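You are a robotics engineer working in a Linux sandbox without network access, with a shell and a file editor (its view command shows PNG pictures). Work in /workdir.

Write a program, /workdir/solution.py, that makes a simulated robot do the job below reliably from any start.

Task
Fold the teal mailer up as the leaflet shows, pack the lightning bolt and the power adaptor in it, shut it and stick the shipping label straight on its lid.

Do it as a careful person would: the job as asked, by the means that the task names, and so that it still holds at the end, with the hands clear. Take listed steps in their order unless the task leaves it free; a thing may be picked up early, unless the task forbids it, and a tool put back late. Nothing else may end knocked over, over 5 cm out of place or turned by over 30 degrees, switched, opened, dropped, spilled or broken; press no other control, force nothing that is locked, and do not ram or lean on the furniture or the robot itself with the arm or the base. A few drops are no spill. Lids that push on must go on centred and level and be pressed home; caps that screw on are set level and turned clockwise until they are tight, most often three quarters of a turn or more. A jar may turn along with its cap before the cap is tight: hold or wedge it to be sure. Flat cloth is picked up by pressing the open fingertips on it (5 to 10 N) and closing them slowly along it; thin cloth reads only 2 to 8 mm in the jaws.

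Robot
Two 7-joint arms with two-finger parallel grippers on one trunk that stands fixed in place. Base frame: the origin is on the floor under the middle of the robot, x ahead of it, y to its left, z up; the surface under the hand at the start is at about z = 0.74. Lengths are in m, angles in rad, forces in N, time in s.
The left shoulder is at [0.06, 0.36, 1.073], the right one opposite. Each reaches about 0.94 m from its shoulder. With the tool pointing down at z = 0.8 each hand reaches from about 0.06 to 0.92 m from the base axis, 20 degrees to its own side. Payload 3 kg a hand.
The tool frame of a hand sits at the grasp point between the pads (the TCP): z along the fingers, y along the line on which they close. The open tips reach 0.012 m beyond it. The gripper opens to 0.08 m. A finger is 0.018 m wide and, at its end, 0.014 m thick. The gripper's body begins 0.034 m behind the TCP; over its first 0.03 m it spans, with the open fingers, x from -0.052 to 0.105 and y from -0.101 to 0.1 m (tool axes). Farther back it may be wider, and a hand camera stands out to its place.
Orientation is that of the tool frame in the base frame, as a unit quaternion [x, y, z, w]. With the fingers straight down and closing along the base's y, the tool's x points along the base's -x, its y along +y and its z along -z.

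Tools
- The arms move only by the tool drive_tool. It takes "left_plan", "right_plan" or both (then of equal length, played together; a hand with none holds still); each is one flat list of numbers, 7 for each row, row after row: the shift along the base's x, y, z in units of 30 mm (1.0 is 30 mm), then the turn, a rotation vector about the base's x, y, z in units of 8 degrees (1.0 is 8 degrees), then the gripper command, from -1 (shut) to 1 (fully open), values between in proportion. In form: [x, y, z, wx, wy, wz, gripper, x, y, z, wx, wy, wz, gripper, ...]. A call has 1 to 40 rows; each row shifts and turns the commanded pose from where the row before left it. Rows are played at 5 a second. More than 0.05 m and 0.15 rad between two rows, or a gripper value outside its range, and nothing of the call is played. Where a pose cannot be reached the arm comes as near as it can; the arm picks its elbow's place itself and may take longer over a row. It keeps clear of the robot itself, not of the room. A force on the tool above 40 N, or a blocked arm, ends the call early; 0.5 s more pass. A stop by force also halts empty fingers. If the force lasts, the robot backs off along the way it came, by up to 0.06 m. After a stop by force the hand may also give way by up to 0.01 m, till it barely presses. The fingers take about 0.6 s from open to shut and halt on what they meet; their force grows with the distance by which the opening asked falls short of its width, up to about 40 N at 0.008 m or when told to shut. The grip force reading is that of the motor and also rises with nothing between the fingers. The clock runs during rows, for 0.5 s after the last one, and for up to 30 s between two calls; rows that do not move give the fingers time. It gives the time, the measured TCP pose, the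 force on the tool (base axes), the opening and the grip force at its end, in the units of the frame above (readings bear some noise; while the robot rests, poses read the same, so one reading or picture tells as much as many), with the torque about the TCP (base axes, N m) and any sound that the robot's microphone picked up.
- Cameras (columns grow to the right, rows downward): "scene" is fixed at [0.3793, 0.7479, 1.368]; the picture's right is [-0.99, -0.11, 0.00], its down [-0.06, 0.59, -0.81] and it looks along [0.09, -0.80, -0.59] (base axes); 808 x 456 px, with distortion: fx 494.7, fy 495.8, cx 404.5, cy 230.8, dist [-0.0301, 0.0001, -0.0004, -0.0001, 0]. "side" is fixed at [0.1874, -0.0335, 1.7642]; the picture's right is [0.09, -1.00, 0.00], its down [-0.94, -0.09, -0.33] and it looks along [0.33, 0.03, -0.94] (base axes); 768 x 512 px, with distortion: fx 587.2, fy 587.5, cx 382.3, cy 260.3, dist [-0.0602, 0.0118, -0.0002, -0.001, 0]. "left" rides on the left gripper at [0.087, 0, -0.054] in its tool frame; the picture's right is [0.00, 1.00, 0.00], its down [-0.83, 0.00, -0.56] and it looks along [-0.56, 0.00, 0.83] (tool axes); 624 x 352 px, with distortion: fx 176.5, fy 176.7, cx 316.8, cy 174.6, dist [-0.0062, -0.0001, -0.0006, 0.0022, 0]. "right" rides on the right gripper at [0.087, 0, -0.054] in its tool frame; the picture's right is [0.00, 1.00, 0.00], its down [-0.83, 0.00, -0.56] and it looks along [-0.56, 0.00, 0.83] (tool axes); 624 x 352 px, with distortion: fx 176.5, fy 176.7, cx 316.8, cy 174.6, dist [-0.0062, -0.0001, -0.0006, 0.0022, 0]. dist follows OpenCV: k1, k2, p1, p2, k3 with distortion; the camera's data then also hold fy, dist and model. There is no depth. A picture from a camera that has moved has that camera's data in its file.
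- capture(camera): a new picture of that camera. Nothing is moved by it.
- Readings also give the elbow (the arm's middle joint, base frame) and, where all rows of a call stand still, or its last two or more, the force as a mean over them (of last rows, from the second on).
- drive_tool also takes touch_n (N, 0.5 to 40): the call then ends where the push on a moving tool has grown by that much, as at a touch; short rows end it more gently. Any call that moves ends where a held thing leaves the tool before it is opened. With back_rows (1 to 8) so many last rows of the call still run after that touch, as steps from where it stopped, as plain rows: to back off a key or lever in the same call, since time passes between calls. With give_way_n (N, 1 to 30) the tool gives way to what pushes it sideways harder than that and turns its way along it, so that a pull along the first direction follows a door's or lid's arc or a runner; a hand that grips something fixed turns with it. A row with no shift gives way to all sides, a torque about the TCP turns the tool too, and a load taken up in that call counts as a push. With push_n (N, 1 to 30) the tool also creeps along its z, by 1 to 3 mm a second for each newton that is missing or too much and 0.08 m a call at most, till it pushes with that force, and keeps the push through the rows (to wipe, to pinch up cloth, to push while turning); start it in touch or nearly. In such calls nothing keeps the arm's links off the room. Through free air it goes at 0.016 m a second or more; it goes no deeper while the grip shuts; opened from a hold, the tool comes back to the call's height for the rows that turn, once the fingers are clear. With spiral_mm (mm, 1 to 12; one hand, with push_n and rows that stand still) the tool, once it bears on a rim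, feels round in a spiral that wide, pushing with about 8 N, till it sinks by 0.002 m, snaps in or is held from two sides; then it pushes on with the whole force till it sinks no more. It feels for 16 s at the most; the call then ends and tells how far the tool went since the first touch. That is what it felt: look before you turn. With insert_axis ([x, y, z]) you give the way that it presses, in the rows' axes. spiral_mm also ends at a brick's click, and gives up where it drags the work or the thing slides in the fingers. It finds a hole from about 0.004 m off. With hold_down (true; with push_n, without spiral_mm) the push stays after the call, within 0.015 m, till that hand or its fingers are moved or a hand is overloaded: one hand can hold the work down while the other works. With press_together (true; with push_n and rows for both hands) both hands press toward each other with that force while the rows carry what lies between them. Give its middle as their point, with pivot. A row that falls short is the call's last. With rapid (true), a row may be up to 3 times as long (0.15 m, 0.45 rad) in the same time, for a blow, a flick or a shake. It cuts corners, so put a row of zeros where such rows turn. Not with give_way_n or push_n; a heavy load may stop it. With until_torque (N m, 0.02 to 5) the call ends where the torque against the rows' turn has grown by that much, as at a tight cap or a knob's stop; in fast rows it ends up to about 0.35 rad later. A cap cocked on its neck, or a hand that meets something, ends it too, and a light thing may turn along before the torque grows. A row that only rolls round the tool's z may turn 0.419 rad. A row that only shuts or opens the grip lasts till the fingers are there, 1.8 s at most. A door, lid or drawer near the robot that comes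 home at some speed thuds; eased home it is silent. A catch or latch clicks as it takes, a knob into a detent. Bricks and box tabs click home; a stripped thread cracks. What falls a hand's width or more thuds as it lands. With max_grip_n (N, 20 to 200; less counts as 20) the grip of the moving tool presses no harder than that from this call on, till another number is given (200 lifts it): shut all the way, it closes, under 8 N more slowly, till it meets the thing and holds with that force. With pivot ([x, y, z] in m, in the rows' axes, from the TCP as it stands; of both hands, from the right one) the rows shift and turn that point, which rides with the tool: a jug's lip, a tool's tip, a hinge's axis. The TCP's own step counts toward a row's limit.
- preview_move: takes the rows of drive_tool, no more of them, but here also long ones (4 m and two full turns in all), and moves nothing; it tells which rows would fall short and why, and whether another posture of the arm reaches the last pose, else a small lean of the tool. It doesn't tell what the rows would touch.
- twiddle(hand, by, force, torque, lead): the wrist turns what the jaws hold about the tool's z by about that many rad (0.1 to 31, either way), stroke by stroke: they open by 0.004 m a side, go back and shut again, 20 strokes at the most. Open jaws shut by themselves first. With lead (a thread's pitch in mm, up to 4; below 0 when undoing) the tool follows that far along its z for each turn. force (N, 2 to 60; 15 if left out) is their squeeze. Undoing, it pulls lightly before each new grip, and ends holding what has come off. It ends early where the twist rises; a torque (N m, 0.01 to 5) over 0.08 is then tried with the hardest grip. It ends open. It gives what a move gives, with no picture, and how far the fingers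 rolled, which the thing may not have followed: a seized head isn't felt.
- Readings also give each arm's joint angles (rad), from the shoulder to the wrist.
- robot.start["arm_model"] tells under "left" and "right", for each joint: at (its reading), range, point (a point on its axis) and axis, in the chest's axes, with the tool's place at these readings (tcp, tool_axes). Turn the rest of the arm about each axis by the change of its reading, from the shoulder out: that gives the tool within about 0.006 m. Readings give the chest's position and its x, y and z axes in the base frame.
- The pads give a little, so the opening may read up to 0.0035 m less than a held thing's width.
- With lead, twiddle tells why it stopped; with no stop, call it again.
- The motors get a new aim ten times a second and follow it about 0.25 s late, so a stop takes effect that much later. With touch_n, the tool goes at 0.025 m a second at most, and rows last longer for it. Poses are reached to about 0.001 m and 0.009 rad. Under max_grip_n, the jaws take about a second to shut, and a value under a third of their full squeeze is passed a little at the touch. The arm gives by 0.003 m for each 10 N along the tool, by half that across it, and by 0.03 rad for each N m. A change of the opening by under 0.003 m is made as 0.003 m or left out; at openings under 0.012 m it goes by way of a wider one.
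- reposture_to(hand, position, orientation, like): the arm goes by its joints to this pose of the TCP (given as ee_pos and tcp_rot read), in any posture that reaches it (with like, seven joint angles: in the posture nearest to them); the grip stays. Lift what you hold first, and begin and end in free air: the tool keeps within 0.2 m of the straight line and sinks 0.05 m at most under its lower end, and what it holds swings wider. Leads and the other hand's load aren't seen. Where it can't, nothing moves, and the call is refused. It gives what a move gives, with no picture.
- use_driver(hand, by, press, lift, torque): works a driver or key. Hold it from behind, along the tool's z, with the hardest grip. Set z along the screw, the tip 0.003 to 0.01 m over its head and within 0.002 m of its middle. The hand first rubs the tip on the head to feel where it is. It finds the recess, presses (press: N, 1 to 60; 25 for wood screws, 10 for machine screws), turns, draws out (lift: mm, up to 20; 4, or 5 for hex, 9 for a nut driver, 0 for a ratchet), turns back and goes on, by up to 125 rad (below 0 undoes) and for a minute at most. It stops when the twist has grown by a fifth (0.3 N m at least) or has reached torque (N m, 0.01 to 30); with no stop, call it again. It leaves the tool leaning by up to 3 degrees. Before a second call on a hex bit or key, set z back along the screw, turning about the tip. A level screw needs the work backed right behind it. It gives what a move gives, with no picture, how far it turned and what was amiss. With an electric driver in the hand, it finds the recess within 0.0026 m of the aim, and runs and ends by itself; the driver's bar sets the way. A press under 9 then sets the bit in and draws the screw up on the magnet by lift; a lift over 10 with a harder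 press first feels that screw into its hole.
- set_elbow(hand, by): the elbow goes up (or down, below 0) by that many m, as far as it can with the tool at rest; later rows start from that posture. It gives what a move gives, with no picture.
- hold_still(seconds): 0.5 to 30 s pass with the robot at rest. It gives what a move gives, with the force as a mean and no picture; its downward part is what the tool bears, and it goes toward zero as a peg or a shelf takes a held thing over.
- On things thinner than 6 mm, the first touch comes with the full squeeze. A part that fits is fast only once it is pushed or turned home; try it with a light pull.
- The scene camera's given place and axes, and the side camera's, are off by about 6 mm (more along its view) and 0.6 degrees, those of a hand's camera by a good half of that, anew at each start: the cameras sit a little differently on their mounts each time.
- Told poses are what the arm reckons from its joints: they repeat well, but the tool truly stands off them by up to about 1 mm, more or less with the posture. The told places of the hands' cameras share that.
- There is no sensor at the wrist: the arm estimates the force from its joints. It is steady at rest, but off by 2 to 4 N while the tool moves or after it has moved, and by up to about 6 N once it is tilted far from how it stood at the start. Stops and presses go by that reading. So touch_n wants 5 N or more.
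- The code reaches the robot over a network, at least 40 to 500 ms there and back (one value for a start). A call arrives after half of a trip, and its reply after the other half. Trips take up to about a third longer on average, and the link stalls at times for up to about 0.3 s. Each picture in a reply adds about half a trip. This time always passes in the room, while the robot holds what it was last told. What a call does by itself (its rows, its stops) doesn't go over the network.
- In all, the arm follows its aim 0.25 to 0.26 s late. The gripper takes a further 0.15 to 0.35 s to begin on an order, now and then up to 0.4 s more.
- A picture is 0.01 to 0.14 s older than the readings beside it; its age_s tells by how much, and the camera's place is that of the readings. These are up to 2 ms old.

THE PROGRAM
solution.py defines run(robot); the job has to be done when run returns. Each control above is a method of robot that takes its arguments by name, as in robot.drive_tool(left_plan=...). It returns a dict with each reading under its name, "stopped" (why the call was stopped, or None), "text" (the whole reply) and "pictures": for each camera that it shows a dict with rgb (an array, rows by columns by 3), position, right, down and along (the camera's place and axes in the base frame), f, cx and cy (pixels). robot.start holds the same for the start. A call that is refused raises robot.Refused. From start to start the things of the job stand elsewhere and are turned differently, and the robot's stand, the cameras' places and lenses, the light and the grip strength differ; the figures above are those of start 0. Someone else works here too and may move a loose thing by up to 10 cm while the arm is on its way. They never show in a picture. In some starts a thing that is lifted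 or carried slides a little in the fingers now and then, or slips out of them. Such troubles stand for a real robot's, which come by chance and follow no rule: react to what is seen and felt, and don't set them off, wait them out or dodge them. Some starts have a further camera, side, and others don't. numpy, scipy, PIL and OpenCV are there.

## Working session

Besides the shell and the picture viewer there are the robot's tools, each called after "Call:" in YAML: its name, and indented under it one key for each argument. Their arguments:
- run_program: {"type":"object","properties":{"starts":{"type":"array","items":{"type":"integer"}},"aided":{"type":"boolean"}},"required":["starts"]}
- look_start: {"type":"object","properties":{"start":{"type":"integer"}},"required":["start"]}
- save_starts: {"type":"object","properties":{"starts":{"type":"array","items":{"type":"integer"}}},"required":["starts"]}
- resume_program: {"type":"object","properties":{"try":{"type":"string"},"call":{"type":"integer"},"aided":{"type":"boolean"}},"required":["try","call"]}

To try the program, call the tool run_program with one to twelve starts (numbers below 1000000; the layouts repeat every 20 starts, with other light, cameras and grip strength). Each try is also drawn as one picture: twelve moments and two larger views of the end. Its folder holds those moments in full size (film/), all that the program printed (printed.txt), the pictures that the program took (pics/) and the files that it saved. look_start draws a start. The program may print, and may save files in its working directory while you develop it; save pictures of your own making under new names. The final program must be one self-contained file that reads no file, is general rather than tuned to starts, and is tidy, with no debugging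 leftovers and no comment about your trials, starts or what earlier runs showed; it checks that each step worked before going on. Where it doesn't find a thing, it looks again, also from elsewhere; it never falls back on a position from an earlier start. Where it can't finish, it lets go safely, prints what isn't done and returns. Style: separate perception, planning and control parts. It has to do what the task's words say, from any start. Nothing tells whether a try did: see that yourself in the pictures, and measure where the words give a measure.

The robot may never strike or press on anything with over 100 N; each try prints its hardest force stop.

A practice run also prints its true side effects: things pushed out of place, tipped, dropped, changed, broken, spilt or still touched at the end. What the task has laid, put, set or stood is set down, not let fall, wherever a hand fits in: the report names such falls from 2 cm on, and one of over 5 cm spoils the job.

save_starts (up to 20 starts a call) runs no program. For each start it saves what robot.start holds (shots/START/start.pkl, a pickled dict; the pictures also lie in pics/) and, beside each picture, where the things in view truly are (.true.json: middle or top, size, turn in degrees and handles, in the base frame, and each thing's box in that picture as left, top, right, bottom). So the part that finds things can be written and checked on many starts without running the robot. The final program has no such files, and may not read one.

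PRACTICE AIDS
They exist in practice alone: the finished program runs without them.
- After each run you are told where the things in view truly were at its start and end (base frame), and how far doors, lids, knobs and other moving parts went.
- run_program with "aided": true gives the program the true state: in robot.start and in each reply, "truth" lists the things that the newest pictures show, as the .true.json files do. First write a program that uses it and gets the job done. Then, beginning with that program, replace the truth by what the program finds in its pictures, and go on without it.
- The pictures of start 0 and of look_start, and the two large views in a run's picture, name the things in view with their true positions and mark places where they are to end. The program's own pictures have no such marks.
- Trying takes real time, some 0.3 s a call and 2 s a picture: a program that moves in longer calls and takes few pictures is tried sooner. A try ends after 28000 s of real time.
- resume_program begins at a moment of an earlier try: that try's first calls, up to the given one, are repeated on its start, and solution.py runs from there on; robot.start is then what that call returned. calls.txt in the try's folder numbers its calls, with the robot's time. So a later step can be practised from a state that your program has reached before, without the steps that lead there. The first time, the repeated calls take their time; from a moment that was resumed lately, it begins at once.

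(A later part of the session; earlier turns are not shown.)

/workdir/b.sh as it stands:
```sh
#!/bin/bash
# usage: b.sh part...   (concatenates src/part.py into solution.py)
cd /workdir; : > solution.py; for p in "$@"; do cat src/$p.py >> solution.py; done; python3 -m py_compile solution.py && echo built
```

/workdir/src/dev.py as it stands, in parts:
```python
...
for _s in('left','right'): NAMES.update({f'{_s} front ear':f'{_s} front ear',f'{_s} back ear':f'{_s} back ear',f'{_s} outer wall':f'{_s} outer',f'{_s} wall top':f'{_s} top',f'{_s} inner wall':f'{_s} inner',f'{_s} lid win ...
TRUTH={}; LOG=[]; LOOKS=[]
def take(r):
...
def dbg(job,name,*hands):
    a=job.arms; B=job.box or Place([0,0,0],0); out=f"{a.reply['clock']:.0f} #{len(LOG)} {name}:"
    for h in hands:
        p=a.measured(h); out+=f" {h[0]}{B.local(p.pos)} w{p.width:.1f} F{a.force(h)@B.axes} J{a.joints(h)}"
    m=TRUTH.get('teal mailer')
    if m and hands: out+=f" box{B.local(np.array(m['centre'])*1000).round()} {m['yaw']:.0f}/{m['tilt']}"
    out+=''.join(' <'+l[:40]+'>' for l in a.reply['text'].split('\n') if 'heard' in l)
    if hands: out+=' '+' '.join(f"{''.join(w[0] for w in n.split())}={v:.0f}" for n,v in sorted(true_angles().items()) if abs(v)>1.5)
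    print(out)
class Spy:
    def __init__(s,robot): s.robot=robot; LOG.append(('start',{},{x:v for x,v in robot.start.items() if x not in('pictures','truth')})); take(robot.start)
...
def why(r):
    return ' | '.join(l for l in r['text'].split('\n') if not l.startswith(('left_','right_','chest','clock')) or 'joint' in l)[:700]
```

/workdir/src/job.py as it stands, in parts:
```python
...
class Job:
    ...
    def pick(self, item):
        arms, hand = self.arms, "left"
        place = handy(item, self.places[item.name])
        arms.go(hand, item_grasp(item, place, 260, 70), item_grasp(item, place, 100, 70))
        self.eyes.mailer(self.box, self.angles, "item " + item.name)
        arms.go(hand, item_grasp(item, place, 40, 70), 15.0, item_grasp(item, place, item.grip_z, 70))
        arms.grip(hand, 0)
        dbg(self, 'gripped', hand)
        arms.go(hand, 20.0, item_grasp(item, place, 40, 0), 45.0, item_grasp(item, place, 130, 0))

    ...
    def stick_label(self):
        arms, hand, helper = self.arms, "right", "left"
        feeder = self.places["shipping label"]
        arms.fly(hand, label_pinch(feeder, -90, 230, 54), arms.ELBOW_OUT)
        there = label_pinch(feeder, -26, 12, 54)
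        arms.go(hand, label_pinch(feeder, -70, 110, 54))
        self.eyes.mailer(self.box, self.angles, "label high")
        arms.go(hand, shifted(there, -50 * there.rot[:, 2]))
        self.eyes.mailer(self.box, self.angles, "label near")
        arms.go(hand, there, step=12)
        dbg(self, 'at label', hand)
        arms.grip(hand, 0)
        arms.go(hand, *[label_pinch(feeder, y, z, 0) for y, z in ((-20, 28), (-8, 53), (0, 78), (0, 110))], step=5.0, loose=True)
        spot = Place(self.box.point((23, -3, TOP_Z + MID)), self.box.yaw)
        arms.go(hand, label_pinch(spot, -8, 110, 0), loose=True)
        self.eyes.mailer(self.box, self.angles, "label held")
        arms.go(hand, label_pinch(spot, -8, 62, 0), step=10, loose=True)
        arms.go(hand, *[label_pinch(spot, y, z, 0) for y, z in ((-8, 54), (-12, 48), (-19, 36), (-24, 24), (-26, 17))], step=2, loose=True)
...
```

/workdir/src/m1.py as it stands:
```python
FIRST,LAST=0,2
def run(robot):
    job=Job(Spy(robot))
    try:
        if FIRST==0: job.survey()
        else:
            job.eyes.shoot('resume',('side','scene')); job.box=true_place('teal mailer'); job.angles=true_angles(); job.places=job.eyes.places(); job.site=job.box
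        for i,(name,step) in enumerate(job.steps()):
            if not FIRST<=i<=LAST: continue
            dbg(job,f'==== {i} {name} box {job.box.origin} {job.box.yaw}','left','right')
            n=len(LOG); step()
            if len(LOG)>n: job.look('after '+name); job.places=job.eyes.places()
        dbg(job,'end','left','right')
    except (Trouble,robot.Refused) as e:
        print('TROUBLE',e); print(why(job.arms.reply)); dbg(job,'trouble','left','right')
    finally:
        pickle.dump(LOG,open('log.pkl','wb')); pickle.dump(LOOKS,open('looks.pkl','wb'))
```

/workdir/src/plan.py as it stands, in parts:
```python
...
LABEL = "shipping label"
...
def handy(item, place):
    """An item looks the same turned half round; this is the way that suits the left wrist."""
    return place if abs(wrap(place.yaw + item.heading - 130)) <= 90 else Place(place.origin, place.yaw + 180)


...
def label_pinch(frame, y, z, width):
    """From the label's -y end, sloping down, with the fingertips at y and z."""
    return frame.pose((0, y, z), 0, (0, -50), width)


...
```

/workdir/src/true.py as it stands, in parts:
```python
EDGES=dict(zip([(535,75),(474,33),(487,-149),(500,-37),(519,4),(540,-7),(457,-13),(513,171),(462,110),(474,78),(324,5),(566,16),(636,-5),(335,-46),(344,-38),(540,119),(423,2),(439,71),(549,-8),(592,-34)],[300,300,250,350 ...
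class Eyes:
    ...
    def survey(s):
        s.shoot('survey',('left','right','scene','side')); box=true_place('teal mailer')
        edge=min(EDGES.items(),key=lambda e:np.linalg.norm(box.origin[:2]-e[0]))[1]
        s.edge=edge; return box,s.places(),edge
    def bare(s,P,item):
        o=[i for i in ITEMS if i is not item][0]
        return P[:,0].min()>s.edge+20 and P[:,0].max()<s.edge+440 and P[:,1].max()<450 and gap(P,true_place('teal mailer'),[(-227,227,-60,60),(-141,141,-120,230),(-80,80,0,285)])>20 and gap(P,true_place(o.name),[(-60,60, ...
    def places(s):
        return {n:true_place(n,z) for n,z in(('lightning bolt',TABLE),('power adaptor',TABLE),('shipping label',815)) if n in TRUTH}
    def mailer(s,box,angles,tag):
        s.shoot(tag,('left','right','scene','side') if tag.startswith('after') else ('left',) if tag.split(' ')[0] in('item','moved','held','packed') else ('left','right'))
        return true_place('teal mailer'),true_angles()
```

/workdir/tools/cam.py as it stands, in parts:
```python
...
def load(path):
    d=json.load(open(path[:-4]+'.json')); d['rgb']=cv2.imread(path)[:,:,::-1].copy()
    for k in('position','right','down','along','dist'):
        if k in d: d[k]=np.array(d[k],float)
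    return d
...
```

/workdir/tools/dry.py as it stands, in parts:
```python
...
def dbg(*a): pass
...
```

View /workdir/view/m.png

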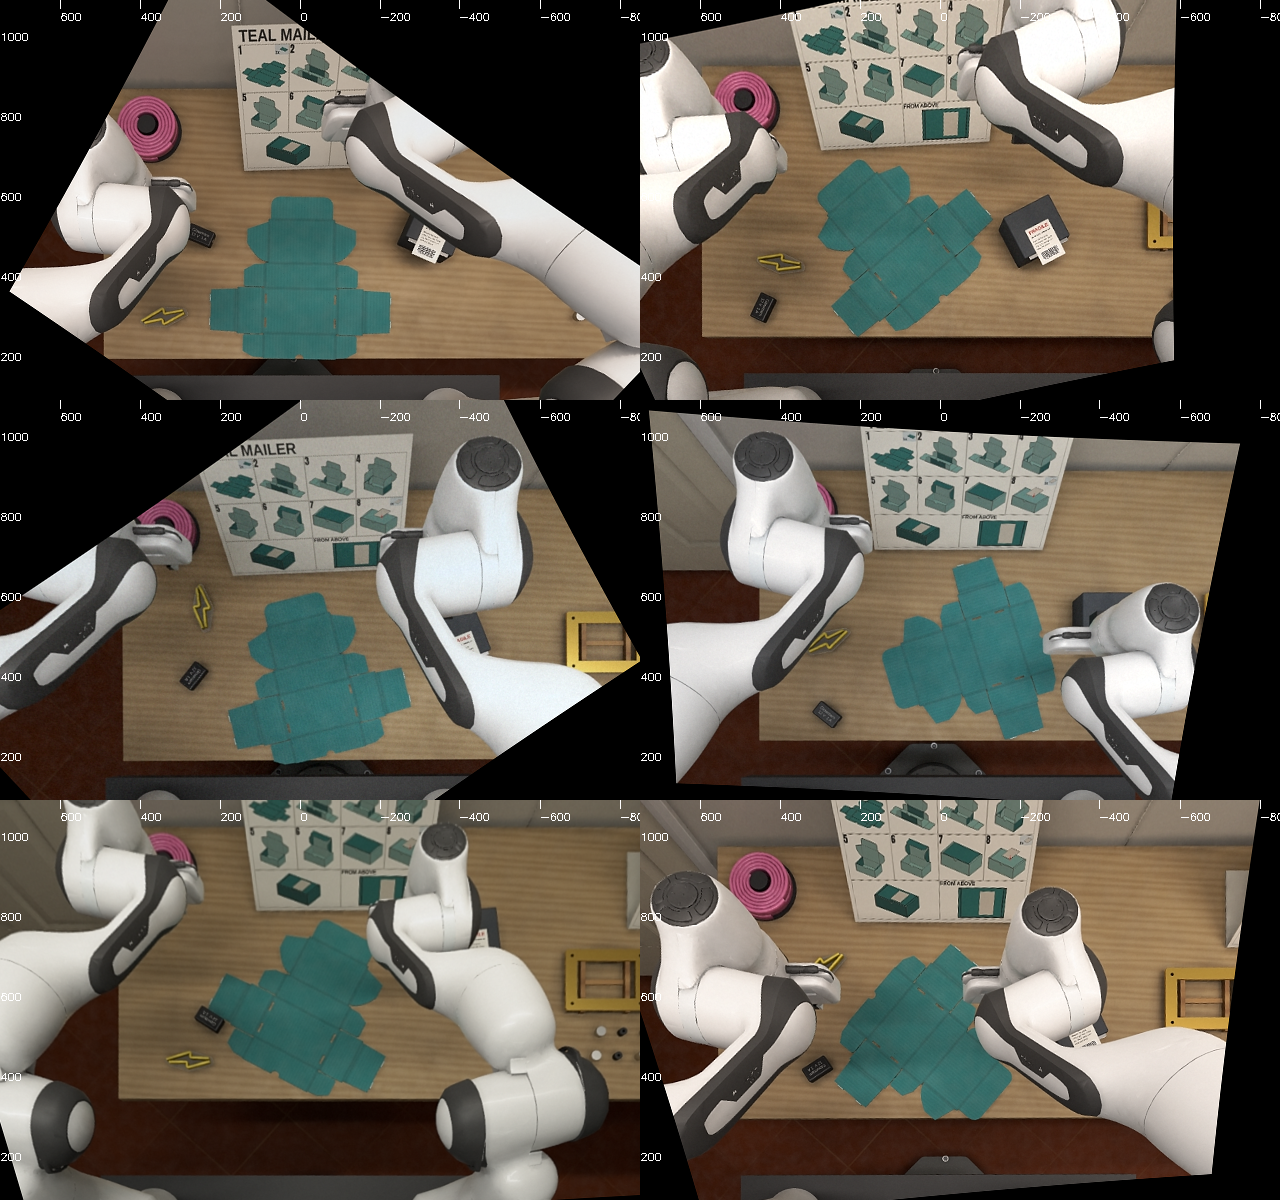

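```bash
cd /workdir && python3 - <<'E'
import json,glob
for i in range(20):
    T={}
    for f in glob.glob(f'/workdir/shots/{i}/pics/*.true.json'):
        for t in json.load(open(f))['things']: T[t['name']]=t
    print(i,len(glob.glob(f'/workdir/shots/{i}/pics/*side.png')),[(n,[round(v*1000) for v in t['centre'][:2]]) for n,t in T.items() if 'leaflet' in n or 'reel' in n or 'spool' in n or 'feeder' in n])
print([n for n in T if not n.startswith('teal')])
E
```

```text
0 1 [('label feeder', [518, -324])]
1 1 [('label feeder', [641, -234])]
2 1 [('label feeder', [546, -395])]
3 1 []
4 1 [('label feeder', [727, -420])]
5 1 [('label feeder', [794, -282])]
6 1 [('label feeder', [681, -279])]
7 1 []
8 1 [('label feeder', [661, -274])]
9 1 [('label feeder', [689, -201])]
10 1 [('mailer leaflet', [776, -63]), ('label feeder', [512, -311])]
11 1 [('label feeder', [641, -379])]
12 1 []
13 1 [('label feeder', [492, -381]), ('pink neon reel', [775, 330])]
14 1 [('label feeder', [576, -353]), ('pink neon reel', [825, 280])]
15 1 [('label feeder', [713, -280])]
16 1 [('label feeder', [637, -339]), ('pink neon reel', [875, 380])]
17 1 [('label feeder', [497, -224])]
18 1 [('label feeder', [692, -285])]
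19 1 [('label feeder', [646, -345])]
['lightning bolt', 'power adaptor', 'shipping label', 'label feeder']
```

```bash
cd /workdir && python3 - <<'E'
s=open('src/true.py').read()
s=s.replace("s.edge=edge; return","s.end={(324,5):490,(439,71):600,(535,75):550}.get(min(EDGES,key=lambda e:np.linalg.norm(box.origin[:2]-e)),440); s.edge=edge; return")
s=s.replace("P[:,0].max()<s.edge+440 and P[:,1].max()<450","P[:,0].max()<s.edge+455 and P[:,1].max()<s.end-15")
s=s.replace("[(-60,60,-25,25)])>50","[(-o.size[0]/2,o.size[0]/2,-o.size[1]/2,o.size[1]/2)])>40")
open('src/true.py','w').write(s)
s=open('src/job.py').read()
s=s.replace('''        self.eyes.mailer(self.box, self.angles, "item " + item.name)
''','''        self.eyes.mailer(self.box, self.angles, "item " + item.name)
        place = handy(item, self.eyes.places()[item.name])
''')
s=s.replace('''        self.eyes.mailer(self.box, self.angles, "label high")
''','''        self.eyes.mailer(self.box, self.angles, "label high")
        feeder = self.eyes.places()[LABEL]
        there = label_pinch(feeder, -26, 12, 54)
''')
open('src/job.py','w').write(s)
s=open('src/m1.py').read()
s=s.replace("FIRST,LAST=0,2","FIRST,LAST=0,99")
open('src/m1.py','w').write(s)
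s=open('src/dev.py').read()
s=s.replace("    print(out)\n","    open('dbg.txt','a').write(out+'\\n'); LASTDBG[:]=LASTDBG[-1:]+[out]\n").replace("LOOKS=[]","LOOKS=[]; LASTDBG=[]")
open('src/dev.py','w').write(s)
s=open('src/m1.py').read()
s=s.replace("print('TROUBLE',e); print(why(job.arms.reply)); dbg(job,'trouble','left','right')","print('TROUBLE',name,e); dbg(job,'TROUBLE '+str(e)+why(job.arms.reply),'left','right')")
open('src/m1.py','w').write(s)
E
cat > p.sh <<'E'
#!/bin/bash
cd /workdir; cat ${1:-$(ls -d runs/* | tail -1)}/dbg.txt | cut -c1-${2:-220}
E
./b.sh geo card plan ctl job dev true m1; cat tools/dry.py | head -50
```

```text
built
import sys,pickle,numpy as np
exec(open('/workdir/tools/chk.py').read())
for f in('plan','ctl','job'): exec(open(f'/workdir/src/{f}.py').read())
np.set_printoptions(precision=1,suppress=True,linewidth=200)
def dbg(*a): pass
REC=[]; PH=['']
class Rob: start=pickle.load(open('/workdir/shots/16/start.pkl','rb'))
class Arms(Arms):
    def move(s,paths,step=45.0,turn=7.5,loose=False,**o):
        for h,p in paths.items():
            t=s.track(h,p,step,turn); REC.extend((PH[0],h,q) for q in t[1:]); s.told[h]=t[-1]
        s.clicks+=1; s.rows_=getattr(s,'rows_',0)
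    def measured(s,h): return s.told[h] if hasattr(s,'told') else super().measured(h)
    def pinch(s,h,w): s.grip(h,0)
    def force(s,h): return np.array([0,0,20.])
    def wait(s,t): pass
    def fly(s,h,p,like): s.told[h]=p
    def joints(s,h): return np.array(s.ELBOW_UP)
class Eyes:
    def __init__(s,a): pass
    def mailer(s,b,a,t=''): return b,a
def dry(gx=450,gy=0):
    REC.clear(); j=Job(Rob()); j.site=j.box=Place((gx,gy,TABLE),-90); j.angles={'front':60,'back':58}
    j.places={BOLT.name:Place((gx+100,gy+400,TABLE),0),ADAPTOR.name:Place((gx+100,gy+400,TABLE),0),'shipping label':Place((gx+150,gy-400,815),-90)}
    j.arms.told={HAND[s]:watch(s,j.box.origin) for s in HAND}
    for n,f in j.steps()[2:]:
        PH[0]=n; f(); j.arms.go_both({HAND[s]:[shifted(j.arms.told[HAND[s]],max(0,TABLE+260-j.arms.told[HAND[s]].pos[2])*UP),watch(s,j.box.origin)] for s in HAND})
    return j
if __name__=='__main__':
    j=dry(); H={}
    xs=np.arange(-480,481,30); ys=np.arange(390,-271,-30); M=np.full((len(ys),len(xs)),999.); W=np.full(M.shape,'',object)
    for ph,h,p in REC:
        if ph in('bolt','adaptor','label'): continue
        P=j.site.local(np.vstack(list(cloud(p).values())))
        ix=np.round((P[:,0]+480)/30).astype(int); iy=np.round((390-P[:,1])/30).astype(int); ok=(ix>=0)&(ix<len(xs))&(iy>=0)&(iy<len(ys))
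        np.minimum.at(M,(iy[ok],ix[ok]),P[ok,2])
    print('    '+''.join(f'{x:5d}' for x in xs))
    for y,r in zip(ys,M): print(f'{y:4d}'+''.join(f'{v:5.0f}' if v<200 else '    .' for v in r))
    import collections; print(collections.Counter((p,h) for p,h,_ in REC))
```

Call:
run_program:
  starts: [16,0,10,17,12,19,2,5]
  aided: true

```text
start 16: the program ran to its end; ended at 58 s after 33 calls; force stops 0; side effects: order box is still touched; picture: runs/069_start16/film.png
truly, at the start (base frame, m): teal mailer middle [0.423, 0.002, 0.741], turned -82.0 degrees; lightning bolt middle [0.537, 0.267, 0.748], turned -145.0 degrees; teal mailer inside top [0.427, 0.002, 0.743], turned -82.0 degrees; power adaptor middle [0.549, 0.404, 0.751], turned 160.0 degrees; shipping label middle [0.602, -0.355, 0.815], turned -65.0 degrees; label feeder middle [0.637, -0.339, 0.777], turned -65.0 degrees; teal mailer left lid wing middle [0.582, 0.13, 0.741], turned to 0.0 degrees (shut 90.0, open 0.0); teal mailer right back ear middle [0.525, -0.1, 0.741], turned to 0.0 degrees (shut 90.0, open 0.0); teal mailer right inner wall middle [0.45, -0.191, 0.741], turned to 0.0 degrees (shut 90.0, open 0.0); teal mailer right wall top middle [0.445, -0.157, 0.741], turned to 0.0 degrees (shut 90.0, open 0.0); teal mailer left back ear middle [0.493, 0.127, 0.741], turned to 0.0 degrees (shut 90.0, open 0.0); teal mailer right lid wing middle [0.611, -0.079, 0.741], turned to 0.0 degrees (shut 90.0, open 0.0); teal mailer right outer wall middle [0.44, -0.122, 0.741], turned to -0.0 degrees (shut 90.0, open 0.0); teal mailer left inner wall middle [0.397, 0.194, 0.741], turned to 0.0 degrees (shut 90.0, open 0.0); pink neon reel middle [0.875, 0.38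, 0.758], turned 12.0 degrees; teal mailer left wall top middle [0.401, 0.16, 0.741], turned to 0.0 degrees (shut 90.0, open 0.0)
truly, at the end (base frame, m): teal mailer middle [0.424, 0.001, 0.741], turned -82.0 degrees; lightning bolt middle [0.66, 0.341, 0.748], turned -90.0 degrees; teal mailer inside top [0.428, 0.002, 0.743], turned -82.0 degrees; shipping label middle [0.602, -0.355, 0.815], turned -65.0 degrees; teal mailer front wall middle [0.338, -0.011, 0.748], turned to 11.2 degrees (shut 90.0, open 0.0); teal mailer back wall middle [0.511, 0.014, 0.741], turned to 0.0 degrees (shut 90.0, open 0.0); teal mailer right front ear middle [0.355, -0.125, 0.747], turned to 0.0 degrees (shut 90.0, open 0.0); teal mailer left outer wall middle [0.406, 0.125, 0.741], turned to 0.0 degrees (shut 90.0, open 0.0); teal mailer right outer wall middle [0.442, -0.123, 0.741], turned to 0.0 degrees (shut 90.0, open 0.0); teal mailer left back ear middle [0.493, 0.127, 0.742], turned to 0.0 degrees (shut 90.0, open 0.0); teal mailer right back ear middle [0.526, -0.1, 0.742], turned to 0.0 degrees (shut 90.0, open 0.0); teal mailer left front ear middle [0.322, 0.103, 0.747], turned to 0.0 degrees (shut 90.0, open 0.0); teal mailer lid middle [0.597, 0.026, 0.742], turned to -0.0 degrees (shut 90.0, open 0.0); teal mailer left wall top middle [0.401, 0.159, 0.742], turned to -0.0 degrees (shut 90.0, open 0.0); teal mailer right wall top middle [0.447, -0.157, 0.742], turned to -0.0 degrees (shut 90.0, open 0.0); teal mailer left lid wing middle [0.582, 0.13, 0.742], turned to 0.0 degrees (shut 90.0, open 0.0)
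truly, parts that move: teal mailer left lid wing turns from 90 (shut) to 0 (open) degrees: 0 at the start, 0 to 0 on the way, 0 at the end; teal mailer right back ear turns from 90 (shut) to 0 (open) degrees: 0 at the start, 0 to 0 on the way, 0 at the end; teal mailer right inner wall turns from 90 (shut) to 0 (open) degrees: 0 at the start, 0 to 0 on the way, 0 at the end; teal mailer right wall top turns from 90 (shut) to 0 (open) degrees: 0 at the start, 0 to 0 on the way, -0 at the end; teal mailer left back ear turns from 90 (shut) to 0 (open) degrees: 0 at the start, 0 to 0 on the way, 0 at the end; teal mailer right lid wing turns from 90 (shut) to 0 (open) degrees: 0 at the start, 0 to 0 on the way, 0 at the end; teal mailer right outer wall turns from 90 (shut) to 0 (open) degrees: -0 at the start, -0 to -0 on the way, 0 at the end; teal mailer left inner wall turns from 90 (shut) to 0 (open) degrees: 0 at the start, 0 to 0 on the way, 0 at the end
TROUBLE front the right hand fell short of its pose

start 0: the program ran to its end; ended at 112 s after 63 calls; force stops 0; side effects: order box front is still touched; picture: runs/069_start0/film.png
truly, at the start (base frame, m): teal mailer middle [0.535, 0.075, 0.741], turned 140.0 degrees; lightning bolt middle [0.68, 0.281, 0.748], turned 112.0 degrees; teal mailer inside top [0.533, 0.072, 0.743], turned 140.0 degrees; power adaptor middle [0.425, 0.298, 0.751], turned 123.0 degrees; shipping label middle [0.483, -0.34, 0.815], turned -65.0 degrees; teal mailer left lid wing middle [0.502, -0.126, 0.741], turned to 0.0 degrees (shut 90.0, open 0.0); label feeder middle [0.518, -0.324, 0.777], turned -65.0 degrees; teal mailer left back ear middle [0.567, -0.065, 0.741], turned to 0.0 degrees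 (shut 90.0, open 0.0); teal mailer lid middle [0.422, -0.058, 0.741], turned to -0.0 degrees (shut 90.0, open 0.0); teal mailer tuck flap middle [0.368, -0.121, 0.741], turned to -0.0 degrees (shut 90.0, open 0.0); teal mailer back wall middle [0.478, 0.008, 0.741], turned to -0.0 degrees (shut 90.0, open 0.0); teal mailer right front ear middle [0.504, 0.216, 0.741], turned to -0.0 degrees (shut 90.0, open 0.0); teal mailer left outer wall middle [0.63, -0.006, 0.741], turned to -0.0 degrees (shut 90.0, open 0.0); teal mailer left wall top middle [0.657, -0.029, 0.741], turned to 0.0 degrees (shut 90.0, open 0.0); teal mailer right wall top middle [0.414, 0.179, 0.741], turned to 0.0 degrees (shut 90.0, open 0.0); teal mailer left inner wall middle [0.683, -0.051, 0.741], turned to 0.0 degrees (shut 90.0, open 0.0)
truly, at the end (base frame, m): teal mailer middle [0.399, 0.087, 0.898], turned -90.0 degrees; lightning bolt middle [0.68, 0.281, 0.748], turned 112.0 degrees; teal mailer inside top [0.403, 0.087, 0.898], turned -90.0 degrees; power adaptor middle [0.58, 0.4, 0.751], turned 90.0 degrees; shipping label middle [0.483, -0.34, 0.815], turned -65.0 degrees; teal mailer left front ear middle [0.328, 0.202, 0.942], turned to -0.0 degrees (shut 90.0, open 0.0); teal mailer front wall middle [0.328, 0.088, 0.943], turned to 35.1 degrees (shut 90.0, open 0.0); teal mailer left outer wall middle [0.399, 0.212, 0.898], turned to -0.0 degrees (shut 90.0, open 0.0); teal mailer left wall top middle [0.399, 0.247, 0.898], turned to -0.0 degrees (shut 90.0, open 0.0); teal mailer left inner wall middle [0.399, 0.282, 0.898], turned to -0.0 degrees (shut 90.0, open 0.0); teal mailer right front ear middle [0.328, -0.027, 0.942], turned to -0.0 degrees (shut 90.0, open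 0.0); teal mailer left back ear middle [0.476, 0.202, 0.897], turned to 0.0 degrees (shut 90.0, open 0.0); teal mailer back wall middle [0.477, 0.087, 0.899], turned to 57.6 degrees (shut 90.0, open 0.0); teal mailer right outer wall middle [0.399, -0.038, 0.899], turned to -0.0 degrees (shut 90.0, open 0.0); teal mailer left lid wing middle [0.544, 0.193, 0.953], turned to 0.0 degrees (shut 90.0, open 0.0); teal mailer lid middle [0.544, 0.087, 0.953], turned to 2.1 degrees (shut 90.0, open 0.0)
truly, parts that move: teal mailer left lid wing turns from 90 (shut) to 0 (open) degrees: 0 at the start, 0 to 0 on the way, 0 at the end; teal mailer left back ear turns from 90 (shut) to 0 (open) degrees: 0 at the start, 0 to 0 on the way, 0 at the end; teal mailer lid turns from 90 (shut) to 0 (open) degrees: -0 at the start, -0.6 to 6.9 on the way, 2.1 at the end; teal mailer tuck flap turns from 90 (shut) to 0 (open) degrees: -0 at the start, -0 to -0 on the way, -0 at the end; teal mailer back wall turns from 90 (shut) to 0 (open) degrees: -0 at the start, -0.5 to 62.5 on the way, 57.6 at the end; teal mailer right front ear turns from 90 (shut) to 0 (open) degrees: -0 at the start, -0 to -0 on the way, -0 at the end; teal mailer left outer wall turns from 90 (shut) to 0 (open) degrees: -0 at the start, -0 to -0 on the way, -0 at the end; teal mailer left wall top turns from 90 (shut) to 0 (open) degrees: 0 at the start, 0 to 0 on the way, -0 at the end
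TROUBLE back the left hand fell short of its pose

start 10: the program ran to its end; ended at 9 s after 9 calls; force stops 0; side effects: none; picture: runs/069_start10/film.png
truly, at the start (base frame, m): teal mailer middle [0.324, 0.005, 0.741], turned -91.0 degrees; lightning bolt middle [0.31, 0.346, 0.748], turned -87.0 degrees; teal mailer inside top [0.328, 0.005, 0.743], turned -91.0 degrees; power adaptor middle [0.51, 0.253, 0.751], turned -113.0 degrees; shipping label middle [0.478, -0.296, 0.815], turned -114.0 degrees; mailer leaflet middle [0.776, -0.063, 0.873], turned -89.0 degrees; teal mailer left inner wall middle [0.328, 0.2, 0.741], turned to 0.0 degrees (shut 90.0, open 0.0); teal mailer right lid wing middle [0.497, -0.103, 0.741], turned to 0.0 degrees (shut 90.0, open 0.0); teal mailer left lid wing middle [0.501, 0.107, 0.741], turned to 0.0 degrees (shut 90.0, open 0.0); teal mailer left back ear middle [0.413, 0.119, 0.741], turned to 0.0 degrees (shut 90.0, open 0.0); teal mailer tuck flap middle [0.581, 0.0, 0.741], turned to -0.0 degrees (shut 90.0, open 0.0); teal mailer left wall top middle [0.327, 0.165, 0.741], turned to 0.0 degrees (shut 90.0, open 0.0); teal mailer lid middle [0.498, 0.002, 0.741], turned to -0.0 degrees (shut 90.0, open 0.0); label feeder middle [0.512, -0.311, 0.777], turned -114.0 degrees; teal mailer left outer wall middle [0.327, 0.13, 0.741], turned to -0.0 degrees (shut 90.0, open 0.0); teal mailer right back ear middle [0.408, -0.111, 0.741], turned to 0.0 degrees (shut 90.0, open 0.0)
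truly, at the end (base frame, m): teal mailer middle [0.324, 0.005, 0.741], turned -91.0 degrees; lightning bolt middle [0.31, 0.346, 0.748], turned -87.0 degrees; teal mailer inside top [0.328, 0.005, 0.743], turned -91.0 degrees; power adaptor middle [0.51, 0.253, 0.751], turned -113.0 degrees; shipping label middle [0.478, -0.296, 0.815], turned -114.0 degrees; teal mailer left inner wall middle [0.328, 0.2, 0.741], turned to 0.0 degrees (shut 90.0, open 0.0); teal mailer left wall top middle [0.327, 0.165, 0.741], turned to 0.0 degrees (shut 90.0, open 0.0); teal mailer left outer wall middle [0.327, 0.13, 0.741], turned to -0.0 degrees (shut 90.0, open 0.0); teal mailer left front ear middle [0.24, 0.122, 0.741], turned to -0.0 degrees (shut 90.0, open 0.0); teal mailer left back ear middle [0.413, 0.119, 0.741], turned to 0.0 degrees (shut 90.0, open 0.0); teal mailer right inner wall middle [0.32, -0.189, 0.741], turned to 0.0 degrees (shut 90.0, open 0.0); teal mailer right wall top middle [0.321, -0.154, 0.741], turned to 0.0 degrees (shut 90.0, open 0.0); teal mailer right outer wall middle [0.321, -0.119, 0.741], turned to -0.0 degrees (shut 90.0, open 0.0); teal mailer right back ear middle [0.408, -0.111, 0.741], turned to 0.0 degrees (shut 90.0, open 0.0); teal mailer right front ear middle [0.235, -0.108, 0.741], turned to -0.0 degrees (shut 90.0, open 0.0); teal mailer left lid wing middle [0.501, 0.107, 0.741], turned to 0.0 degrees (shut 90.0, open 0.0)
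truly, parts that move: teal mailer left inner wall turns from 90 (shut) to 0 (open) degrees: 0 at the start, 0 to 0 on the way, 0 at the end; teal mailer right lid wing turns from 90 (shut) to 0 (open) degrees: 0 at the start, 0 to 0 on the way, 0 at the end; teal mailer left lid wing turns from 90 (shut) to 0 (open) degrees: 0 at the start, 0 to 0 on the way, 0 at the end; teal mailer left back ear turns from 90 (shut) to 0 (open) degrees: 0 at the start, 0 to 0 on the way, 0 at the end; teal mailer tuck flap turns from 90 (shut) to 0 (open) degrees: -0 at the start, -0 to -0 on the way, -0 at the end; teal mailer left wall top turns from 90 (shut) to 0 (open) degrees: 0 at the start, 0 to 0 on the way, 0 at the end; teal mailer lid turns from 90 (shut) to 0 (open) degrees: -0 at the start, -0 to -0 on the way, -0 at the end; teal mailer left outer wall turns from 90 (shut) to 0 (open) degrees: -0 at the start, -0 to -0 on the way, -0 at the end
TROUBLE clear the left hand fell short of its pose

start 17: the program ran to its end; ended at 197 s after 110 calls; force stops 0; side effects: order box front is still touched; picture: runs/069_start17/film.png
truly, at the start (base frame, m): teal mailer middle [0.439, 0.071, 0.741], turned -49.0 degrees; lightning bolt middle [0.438, 0.399, 0.748], turned -108.0 degrees; teal mailer inside top [0.442, 0.074, 0.743], turned -49.0 degrees; power adaptor middle [0.325, 0.44, 0.751], turned 154.0 degrees; shipping label middle [0.464, -0.241, 0.815], turned -62.0 degrees; teal mailer left lid wing middle [0.502, 0.265, 0.741], turned to 0.0 degrees (shut 90.0, open 0.0); teal mailer tuck flap middle [0.634, 0.24, 0.741], turned to -0.0 degrees (shut 90.0, open 0.0); label feeder middle [0.497, -0.224, 0.777], turned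 -62.0 degrees; teal mailer left back ear middle [0.429, 0.215, 0.741], turned to 0.0 degrees (shut 90.0, open 0.0); teal mailer right inner wall middle [0.566, -0.075, 0.741], turned to 0.0 degrees (shut 90.0, open 0.0); teal mailer lid middle [0.571, 0.186, 0.741], turned to -0.0 degrees (shut 90.0, open 0.0); teal mailer right wall top middle [0.544, -0.05, 0.741], turned to 0.0 degrees (shut 90.0, open 0.0); teal mailer right outer wall middle [0.521, -0.023, 0.741], turned to -0.0 degrees (shut 90.0, open 0.0); teal mailer right back ear middle [0.58, 0.041, 0.741], turned to 0.0 degrees (shut 90.0, open 0.0); teal mailer right front ear middle [0.449, -0.072, 0.741], turned to -0.0 degrees (shut 90.0, open 0.0); teal mailer back wall middle [0.506, 0.129, 0.741], turned to -0.0 degrees (shut 90.0, open 0.0)
truly, at the end (base frame, m): teal mailer middle [0.449, 0.239, 0.742], turned -92.0 degrees; lightning bolt middle [0.621, 0.521, 0.748], turned -90.0 degrees; teal mailer inside top [0.453, 0.239, 0.743], turned -92.0 degrees; power adaptor middle [0.641, 0.401, 0.751], turned -180.0 degrees; shipping label middle [0.464, -0.241, 0.815], turned -62.0 degrees; teal mailer right front ear middle [0.385, 0.127, 0.772], turned to -0.9 degrees (shut 90.0, open 0.0); teal mailer front wall middle [0.39, 0.242, 0.773], turned to 84.6 degrees (shut 90.0, open 0.0); teal mailer right outer wall middle [0.445, 0.115, 0.742], turned to 0.0 degrees (shut 90.0, open 0.0); teal mailer right wall top middle [0.443, 0.08, 0.742], turned to -0.1 degrees (shut 90.0, open 0.0); teal mailer right back ear middle [0.51, 0.122, 0.77], turned to -0.8 degrees (shut 90.0, open 0.0); teal mailer left front ear middle [0.393, 0.356, 0.772], turned to -0.9 degrees (shut 90.0, open 0.0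); teal mailer back wall middle [0.514, 0.237, 0.772], turned to 74.0 degrees (shut 90.0, open 0.0); teal mailer right inner wall middle [0.442, 0.045, 0.742], turned to 0.1 degrees (shut 90.0, open 0.0); teal mailer right lid wing middle [0.533, 0.131, 0.855], turned to -0.0 degrees (shut 90.0, open 0.0); teal mailer lid middle [0.537, 0.236, 0.855], turned to 1.3 degrees (shut 90.0, open 0.0); teal mailer left wall top middle [0.455, 0.399, 0.742], turned to 0.0 degrees (shut 90.0, open 0.0)
truly, parts that move: teal mailer left lid wing turns from 90 (shut) to 0 (open) degrees: 0 at the start, -0.2 to 0.4 on the way, 0.1 at the end; teal mailer tuck flap turns from 90 (shut) to 0 (open) degrees: -0 at the start, -15.3 to -0 on the way, -15.3 at the end; teal mailer left back ear turns from 90 (shut) to 0 (open) degrees: 0 at the start, -12.5 to 0 on the way, -0.8 at the end; teal mailer right inner wall turns from 90 (shut) to 0 (open) degrees: 0 at the start, 0 to 0.3 on the way, 0.1 at the end; teal mailer lid turns from 90 (shut) to 0 (open) degrees: -0 at the start, -1 to 2 on the way, 1.3 at the end; teal mailer right wall top turns from 90 (shut) to 0 (open) degrees: 0 at the start, -0.3 to 0 on the way, -0.1 at the end; teal mailer right outer wall turns from 90 (shut) to 0 (open) degrees: -0 at the start, -0.2 to -0 on the way, 0 at the end; teal mailer right back ear turns from 90 (shut) to 0 (open) degrees: 0 at the start, -12.5 to 0 on the way, -0.8 at the end
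TROUBLE left side the left hand fell short of its pose

start 12: the program ran to its end; ended at 182 s after 89 calls; force stops 0; side effects: order box front is still touched; picture: runs/069_start12/film.png
truly, at the start (base frame, m): teal mailer middle [0.636, -0.005, 0.741], turned 157.0 degrees; lightning bolt middle [0.575, 0.421, 0.748], turned 95.0 degrees; teal mailer inside top [0.634, -0.009, 0.743], turned 157.0 degrees; power adaptor middle [0.778, 0.179, 0.751], turned 23.0 degrees; shipping label middle [0.658, -0.345, 0.815], turned -90.0 degrees; teal mailer right lid wing middle [0.47, -0.124, 0.741], turned to 0.0 degrees (shut 90.0, open 0.0); teal mailer lid middle [0.567, -0.165, 0.741], turned to -0.0 degrees (shut 90.0, open 0.0); teal mailer tuck flap middle [0.534, -0.241, 0.741], turned to -0.0 degrees (shut 90.0, open 0.0); teal mailer right back ear middle [0.496, -0.039, 0.741], turned to 0.0 degrees (shut 90.0, open 0.0); teal mailer back wall middle [0.601, -0.086, 0.741], turned to -0.0 degrees (shut 90.0, open 0.0); teal mailer left lid wing middle [0.663, -0.207, 0.741], turned to 0.0 degrees (shut 90.0, open 0.0); teal mailer right outer wall middle [0.521, 0.044, 0.741], turned to -0.0 degrees (shut 90.0, open 0.0); teal mailer right wall top middle [0.489, 0.058, 0.741], turned to 0.0 degrees (shut 90.0, open 0.0); teal mailer left back ear middle [0.707, -0.13, 0.741], turned to 0.0 degrees (shut 90.0, open 0.0); teal mailer right inner wall middle [0.458, 0.072, 0.741], turned to 0.0 degrees (shut 90.0, open 0.0); teal mailer right front ear middle [0.565, 0.12, 0.741], turned to -0.0 degrees (shut 90.0, open 0.0)
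truly, at the end (base frame, m): teal mailer middle [0.481, 0.012, 0.742], turned -89.0 degrees; lightning bolt middle [0.575, 0.421, 0.748], turned 95.0 degrees; teal mailer inside top [0.485, 0.012, 0.743], turned -89.0 degrees; power adaptor middle [0.778, 0.179, 0.751], turned 23.0 degrees; shipping label middle [0.658, -0.345, 0.815], turned -90.0 degrees; teal mailer right front ear middle [0.424, -0.104, 0.772], turned to -0.9 degrees (shut 90.0, open 0.0); teal mailer left back ear middle [0.522, 0.105, 0.778], turned to 86.6 degrees (shut 90.0, open 0.0); teal mailer left lid wing middle [0.572, 0.12, 0.854], turned to 0.0 degrees (shut 90.0, open 0.0); teal mailer front wall middle [0.422, 0.011, 0.773], turned to 84.9 degrees (shut 90.0, open 0.0); teal mailer left front ear middle [0.444, 0.105, 0.774], turned to 81.7 degrees (shut 90.0, open 0.0); teal mailer left outer wall middle [0.478, 0.137, 0.742], turned to 0.1 degrees (shut 90.0, open 0.0); teal mailer right outer wall middle [0.484, -0.113, 0.742], turned to 0.1 degrees (shut 90.0, open 0.0); teal mailer left wall top middle [0.477, 0.172, 0.742], turned to -0.1 degrees (shut 90.0, open 0.0); teal mailer left inner wall middle [0.477, 0.206, 0.742], turned to 0.1 degrees (shut 90.0, open 0.0); teal mailer right wall top middle [0.484, -0.148, 0.742], turned to 0.0 degrees (shut 90.0, open 0.0); teal mailer lid middle [0.575, 0.014, 0.853], turned to 3.7 degrees (shut 90.0, open 0.0)
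truly, parts that move: teal mailer right lid wing turns from 90 (shut) to 0 (open) degrees: 0 at the start, 0 to 0.4 on the way, 0.2 at the end; teal mailer lid turns from 90 (shut) to 0 (open) degrees: -0 at the start, -0.5 to 4.3 on the way, 3.7 at the end; teal mailer tuck flap turns from 90 (shut) to 0 (open) degrees: -0 at the start, -0 to -0 on the way, 0 at the end; teal mailer right back ear turns from 90 (shut) to 0 (open) degrees: 0 at the start, -16 to 0 on the way, -2.6 at the end; teal mailer back wall turns from 90 (shut) to 0 (open) degrees: -0 at the start, -0.3 to 143.6 on the way, 69.7 at the end; teal mailer left lid wing turns from 90 (shut) to 0 (open) degrees: 0 at the start, 0 to 0 on the way, 0 at the end; teal mailer right outer wall turns from 90 (shut) to 0 (open) degrees: -0 at the start, -0 to 0.3 on the way, 0.1 at the end; teal mailer right wall top turns from 90 (shut) to 0 (open) degrees: 0 at the start, 0 to 0 on the way, 0 at the end
TROUBLE left side the left hand fell short of its pose

start 19: the program ran to its end; ended at 655 s after 316 calls; force stops 1, the hardest at 40 N; side effects: order label is still touched; picture: runs/069_start19/film.png
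truly, at the start (base frame, m): teal mailer middle [0.592, -0.034, 0.741], turned 7.0 degrees; lightning bolt middle [0.719, 0.385, 0.748], turned 137.0 degrees; teal mailer inside top [0.591, -0.03, 0.743], turned 7.0 degrees; power adaptor middle [0.45, 0.338, 0.751], turned -143.0 degrees; shipping label middle [0.608, -0.345, 0.815], turned -90.0 degrees; teal mailer tuck flap middle [0.558, 0.221, 0.741], turned to -0.0 degrees (shut 90.0, open 0.0); teal mailer right lid wing middle [0.674, 0.153, 0.741], turned to 0.0 degrees (shut 90.0, open 0.0); teal mailer lid middle [0.569, 0.139, 0.741], turned to -0.0 degrees (shut 90.0, open 0.0); label feeder middle [0.646, -0.345, 0.777], turned -90.0 degrees; teal mailer front wall middle [0.603, -0.121, 0.741], turned to 0.0 degrees (shut 90.0, open 0.0); teal mailer left lid wing middle [0.465, 0.125, 0.741], turned to 0.0 degrees (shut 90.0, open 0.0); teal mailer left front ear middle [0.489, -0.135, 0.741], turned to -0.0 degrees (shut 90.0, open 0.0); teal mailer back wall middle [0.581, 0.053, 0.741], turned to -0.0 degrees (shut 90.0, open 0.0); teal mailer right back ear middle [0.695, 0.067, 0.741], turned to 0.0 degrees (shut 90.0, open 0.0); teal mailer right front ear middle [0.717, -0.105, 0.741], turned to -0.0 degrees (shut 90.0, open 0.0); teal mailer left outer wall middle [0.468, -0.05, 0.741], turned to -0.0 degrees (shut 90.0, open 0.0)
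truly, at the end (base frame, m): shipping label middle [0.442, -0.006, 0.804], turned -89.0 degrees; teal mailer lid middle [0.449, 0.017, 0.802], turned to 91.5 degrees (shut 90.0, open 0.0); teal mailer back wall middle [0.505, 0.018, 0.773], turned to 90.9 degrees (shut 90.0, open 0.0); teal mailer right wall top middle [0.451, -0.073, 0.805], turned to 88.6 degrees (shut 90.0, open 0.0); teal mailer right lid wing middle [0.452, -0.065, 0.779], turned to 89.1 degrees (shut 90.0, open 0.0); teal mailer right inner wall middle [0.451, -0.069, 0.774], turned to 90.8 degrees (shut 90.0, open 0.0); teal mailer right outer wall middle [0.451, -0.077, 0.773], turned to 89.6 degrees (shut 90.0, open 0.0); teal mailer tuck flap middle [0.395, 0.016, 0.772], turned to 88.1 degrees (shut 90.0, open 0.0); teal mailer front wall middle [0.392, 0.016, 0.773], turned to 89.5 degrees (shut 90.0, open 0.0); teal mailer right front ear middle [0.419, -0.074, 0.772], turned to 89.5 degrees (shut 90.0, open 0.0); teal mailer left lid wing middle [0.448, 0.097, 0.779], turned to 94.9 degrees (shut 90.0, open 0.0); teal mailer left wall top middle [0.446, 0.107, 0.805], turned to 86.8 degrees (shut 90.0, open 0.0); teal mailer left inner wall middle [0.446, 0.103, 0.774], turned to 92.6 degrees (shut 90.0, open 0.0); teal mailer left outer wall middle [0.446, 0.111, 0.773], turned to 89.6 degrees (shut 90.0, open 0.0); label feeder middle [0.646, -0.345, 0.777], turned -90.0 degrees; mailer leaflet middle [0.929, 0.0, 0.873], turned -90.0 degrees
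truly, parts that move: teal mailer tuck flap turns from 90 (shut) to 0 (open) degrees: -0 at the start, -12.6 to 117.3 on the way, 88.1 at the end; teal mailer right lid wing turns from 90 (shut) to 0 (open) degrees: 0 at the start, -0.5 to 152.4 on the way, 89.1 at the end; teal mailer lid turns from 90 (shut) to 0 (open) degrees: -0 at the start, -0.8 to 91.5 on the way, 91.5 at the end; teal mailer front wall turns from 90 (shut) to 0 (open) degrees: 0 at the start, 0 to 142.6 on the way, 89.5 at the end; teal mailer left lid wing turns from 90 (shut) to 0 (open) degrees: 0 at the start, -28.7 to 164.8 on the way, 94.9 at the end; teal mailer left front ear turns from 90 (shut) to 0 (open) degrees: -0 at the start, -12.9 to 144.7 on the way, 89.5 at the end; teal mailer back wall turns from 90 (shut) to 0 (open) degrees: -0 at the start, -0.5 to 143.1 on the way, 90.9 at the end; teal mailer right back ear turns from 90 (shut) to 0 (open) degrees: 0 at the start, -14.5 to 151.2 on the way, 89.5 at the end
TROUBLE label the right hand fell short of its pose

start 2: the program ran to its end; ended at 61 s after 39 calls; force stops 1, the hardest at 40 N; side effects: none; picture: runs/069_start2/film.png
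truly, at the start (base frame, m): teal mailer middle [0.487, -0.149, 0.741], turned 17.0 degrees; lightning bolt middle [0.503, 0.276, 0.748], turned 108.0 degrees; teal mailer inside top [0.486, -0.145, 0.743], turned 17.0 degrees; power adaptor middle [0.32, 0.276, 0.751], turned -129.0 degrees; shipping label middle [0.508, -0.395, 0.815], turned -90.0 degrees; teal mailer left front ear middle [0.402, -0.266, 0.741], turned to -0.0 degrees (shut 90.0, open 0.0); teal mailer front wall middle [0.513, -0.233, 0.741], turned to 0.0 degrees (shut 90.0, open 0.0); label feeder middle [0.546, -0.395, 0.777], turned -90.0 degrees; teal mailer left outer wall middle [0.367, -0.186, 0.741], turned to -0.0 degrees (shut 90.0, open 0.0); teal mailer left wall top middle [0.334, -0.196, 0.741], turned to 0.0 degrees (shut 90.0, open 0.0); teal mailer left inner wall middle [0.301, -0.206, 0.741], turned to 0.0 degrees (shut 90.0, open 0.0); teal mailer right front ear middle [0.622, -0.198, 0.741], turned to -0.0 degrees (shut 90.0, open 0.0); teal mailer left back ear middle [0.352, -0.1, 0.741], turned to 0.0 degrees (shut 90.0, open 0.0); teal mailer back wall middle [0.461, -0.065, 0.741], turned to -0.0 degrees (shut 90.0, open 0.0); teal mailer right outer wall middle [0.607, -0.113, 0.741], turned to -0.0 degrees (shut 90.0, open 0.0); teal mailer right lid wing middle [0.537, 0.049, 0.741], turned to 0.0 degrees (shut 90.0, open 0.0)
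truly, at the end (base frame, m): teal mailer middle [0.487, -0.149, 0.742], turned 17.0 degrees; lightning bolt middle [0.62, 0.32, 0.748], turned 90.0 degrees; teal mailer inside top [0.486, -0.145, 0.743], turned 17.0 degrees; power adaptor middle [0.521, 0.36, 0.751], turned 0.0 degrees; shipping label middle [0.51, -0.398, 0.815], turned -92.0 degrees; teal mailer front wall middle [0.513, -0.233, 0.741], turned to 0.0 degrees (shut 90.0, open 0.0); teal mailer back wall middle [0.461, -0.065, 0.742], turned to -0.0 degrees (shut 90.0, open 0.0); teal mailer right front ear middle [0.622, -0.199, 0.742], turned to 0.0 degrees (shut 90.0, open 0.0); teal mailer right back ear middle [0.572, -0.033, 0.742], turned to 0.0 degrees (shut 90.0, open 0.0); teal mailer left back ear middle [0.352, -0.1, 0.742], turned to 0.0 degrees (shut 90.0, open 0.0); teal mailer lid middle [0.436, 0.018, 0.741], turned to 0.0 degrees (shut 90.0, open 0.0); teal mailer right outer wall middle [0.607, -0.113, 0.742], turned to 0.0 degrees (shut 90.0, open 0.0); teal mailer left outer wall middle [0.368, -0.186, 0.742], turned to 0.0 degrees (shut 90.0, open 0.0); teal mailer left front ear middle [0.403, -0.266, 0.742], turned to 0.0 degrees (shut 90.0, open 0.0); label feeder middle [0.548, -0.399, 0.777], turned -92.0 degrees; teal mailer right lid wing middle [0.537, 0.049, 0.741], turned to 0.0 degrees (shut 90.0, open 0.0)
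truly, parts that move: teal mailer left front ear turns from 90 (shut) to 0 (open) degrees: -0 at the start, -0 to -0 on the way, 0 at the end; teal mailer front wall turns from 90 (shut) to 0 (open) degrees: 0 at the start, 0 to 0 on the way, 0 at the end; teal mailer left outer wall turns from 90 (shut) to 0 (open) degrees: -0 at the start, -0 to -0 on the way, 0 at the end; teal mailer left wall top turns from 90 (shut) to 0 (open) degrees: 0 at the start, 0 to 0 on the way, 0 at the end; teal mailer left inner wall turns from 90 (shut) to 0 (open) degrees: 0 at the start, 0 to 0 on the way, 0 at the end; teal mailer right front ear turns from 90 (shut) to 0 (open) degrees: -0 at the start, -0 to -0 on the way, 0 at the end; teal mailer left back ear turns from 90 (shut) to 0 (open) degrees: 0 at the start, 0 to 0 on the way, 0 at the end; teal mailer back wall turns from 90 (shut) to 0 (open) degrees: -0 at the start, -0 to -0 on the way, -0 at the end
TROUBLE front a move was stopped: stopped in row 2 (right hand): the force on the tool passed its limit at 40 N (the readings are from after the stop); th

start 5: the program ran to its end; ended at 52 s after 32 calls; force stops 2, the hardest at 40 N; side effects: order box is still touched; order box front is still touched; picture: runs/069_start5/film.png
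truly, at the start (base frame, m): teal mailer middle [0.54, -0.007, 0.741], turned -116.0 degrees; lightning bolt middle [0.521, 0.299, 0.748], turned -13.0 degrees; teal mailer inside top [0.543, -0.009, 0.743], turned -116.0 degrees; power adaptor middle [0.666, 0.254, 0.751], turned -8.0 degrees; shipping label middle [0.763, -0.259, 0.815], turned -127.0 degrees; teal mailer left front ear middle [0.511, 0.134, 0.741], turned to -0.0 degrees (shut 90.0, open 0.0); teal mailer left inner wall middle [0.623, 0.168, 0.741], turned to 0.0 degrees (shut 90.0, open 0.0); teal mailer left wall top middle [0.609, 0.137, 0.741], turned to 0.0 degrees (shut 90.0, open 0.0); teal mailer right back ear middle [0.568, -0.148, 0.741], turned to 0.0 degrees (shut 90.0, open 0.0); teal mailer left outer wall middle [0.594, 0.106, 0.741], turned to -0.0 degrees (shut 90.0, open 0.0); teal mailer right lid wing middle [0.652, -0.177, 0.741], turned to 0.0 degrees (shut 90.0, open 0.0); teal mailer right inner wall middle [0.456, -0.182, 0.741], turned to 0.0 degrees (shut 90.0, open 0.0); teal mailer right wall top middle [0.471, -0.151, 0.741], turned to 0.0 degrees (shut 90.0, open 0.0); teal mailer right outer wall middle [0.486, -0.12, 0.741], turned to -0.0 degrees (shut 90.0, open 0.0); teal mailer front wall middle [0.46, 0.031, 0.741], turned to 0.0 degrees (shut 90.0, open 0.0); label feeder middle [0.794, -0.282, 0.777], turned -127.0 degrees
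truly, at the end (base frame, m): teal mailer middle [0.542, -0.006, 0.741], turned -117.0 degrees; lightning bolt middle [0.521, 0.299, 0.748], turned -13.0 degrees; teal mailer inside top [0.546, -0.007, 0.743], turned -117.0 degrees; power adaptor middle [0.666, 0.254, 0.751], turned -8.0 degrees; shipping label middle [0.763, -0.259, 0.815], turned -127.0 degrees; teal mailer front wall middle [0.495, 0.018, 0.772], turned to 97.1 degrees (shut 90.0, open 0.0); teal mailer back wall middle [0.621, -0.045, 0.741], turned to 0.0 degrees (shut 90.0, open 0.0); teal mailer left front ear middle [0.546, 0.121, 0.771], turned to 0.0 degrees (shut 90.0, open 0.0); teal mailer right outer wall middle [0.486, -0.117, 0.742], turned to 0.3 degrees (shut 90.0, open 0.0); teal mailer left outer wall middle [0.598, 0.106, 0.742], turned to 0.0 degrees (shut 90.0, open 0.0); teal mailer right back ear middle [0.568, -0.147, 0.742], turned to 0.1 degrees (shut 90.0, open 0.0); teal mailer left back ear middle [0.671, 0.058, 0.742], turned to 0.0 degrees (shut 90.0, open 0.0); teal mailer right front ear middle [0.443, -0.085, 0.771], turned to 0.0 degrees (shut 90.0, open 0.0); teal mailer lid middle [0.698, -0.084, 0.742], turned to -0.0 degrees (shut 90.0, open 0.0); teal mailer left wall top middle [0.614, 0.137, 0.742], turned to -0.0 degrees (shut 90.0, open 0.0); teal mailer right wall top middle [0.47, -0.149, 0.742], turned to -0.1 degrees (shut 90.0, open 0.0)
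truly, parts that move: teal mailer left front ear turns from 90 (shut) to 0 (open) degrees: -0 at the start, -0 to -0 on the way, 0 at the end; teal mailer left inner wall turns from 90 (shut) to 0 (open) degrees: 0 at the start, 0 to 0 on the way, 0 at the end; teal mailer left wall top turns from 90 (shut) to 0 (open) degrees: 0 at the start, 0 to 0 on the way, -0 at the end; teal mailer right back ear turns from 90 (shut) to 0 (open) degrees: 0 at the start, 0 to 0.1 on the way, 0.1 at the end; teal mailer left outer wall turns from 90 (shut) to 0 (open) degrees: -0 at the start, -0 to 0.2 on the way, 0 at the end; teal mailer right lid wing turns from 90 (shut) to 0 (open) degrees: 0 at the start, 0 to 0 on the way, 0 at the end; teal mailer right inner wall turns from 90 (shut) to 0 (open) degrees: 0 at the start, 0 to 0 on the way, 0 at the end; teal mailer right wall top turns from 90 (shut) to 0 (open) degrees: 0 at the start, -0.1 to 0 on the way, -0.1 at the end
TROUBLE front the left hand fell short of its pose
```

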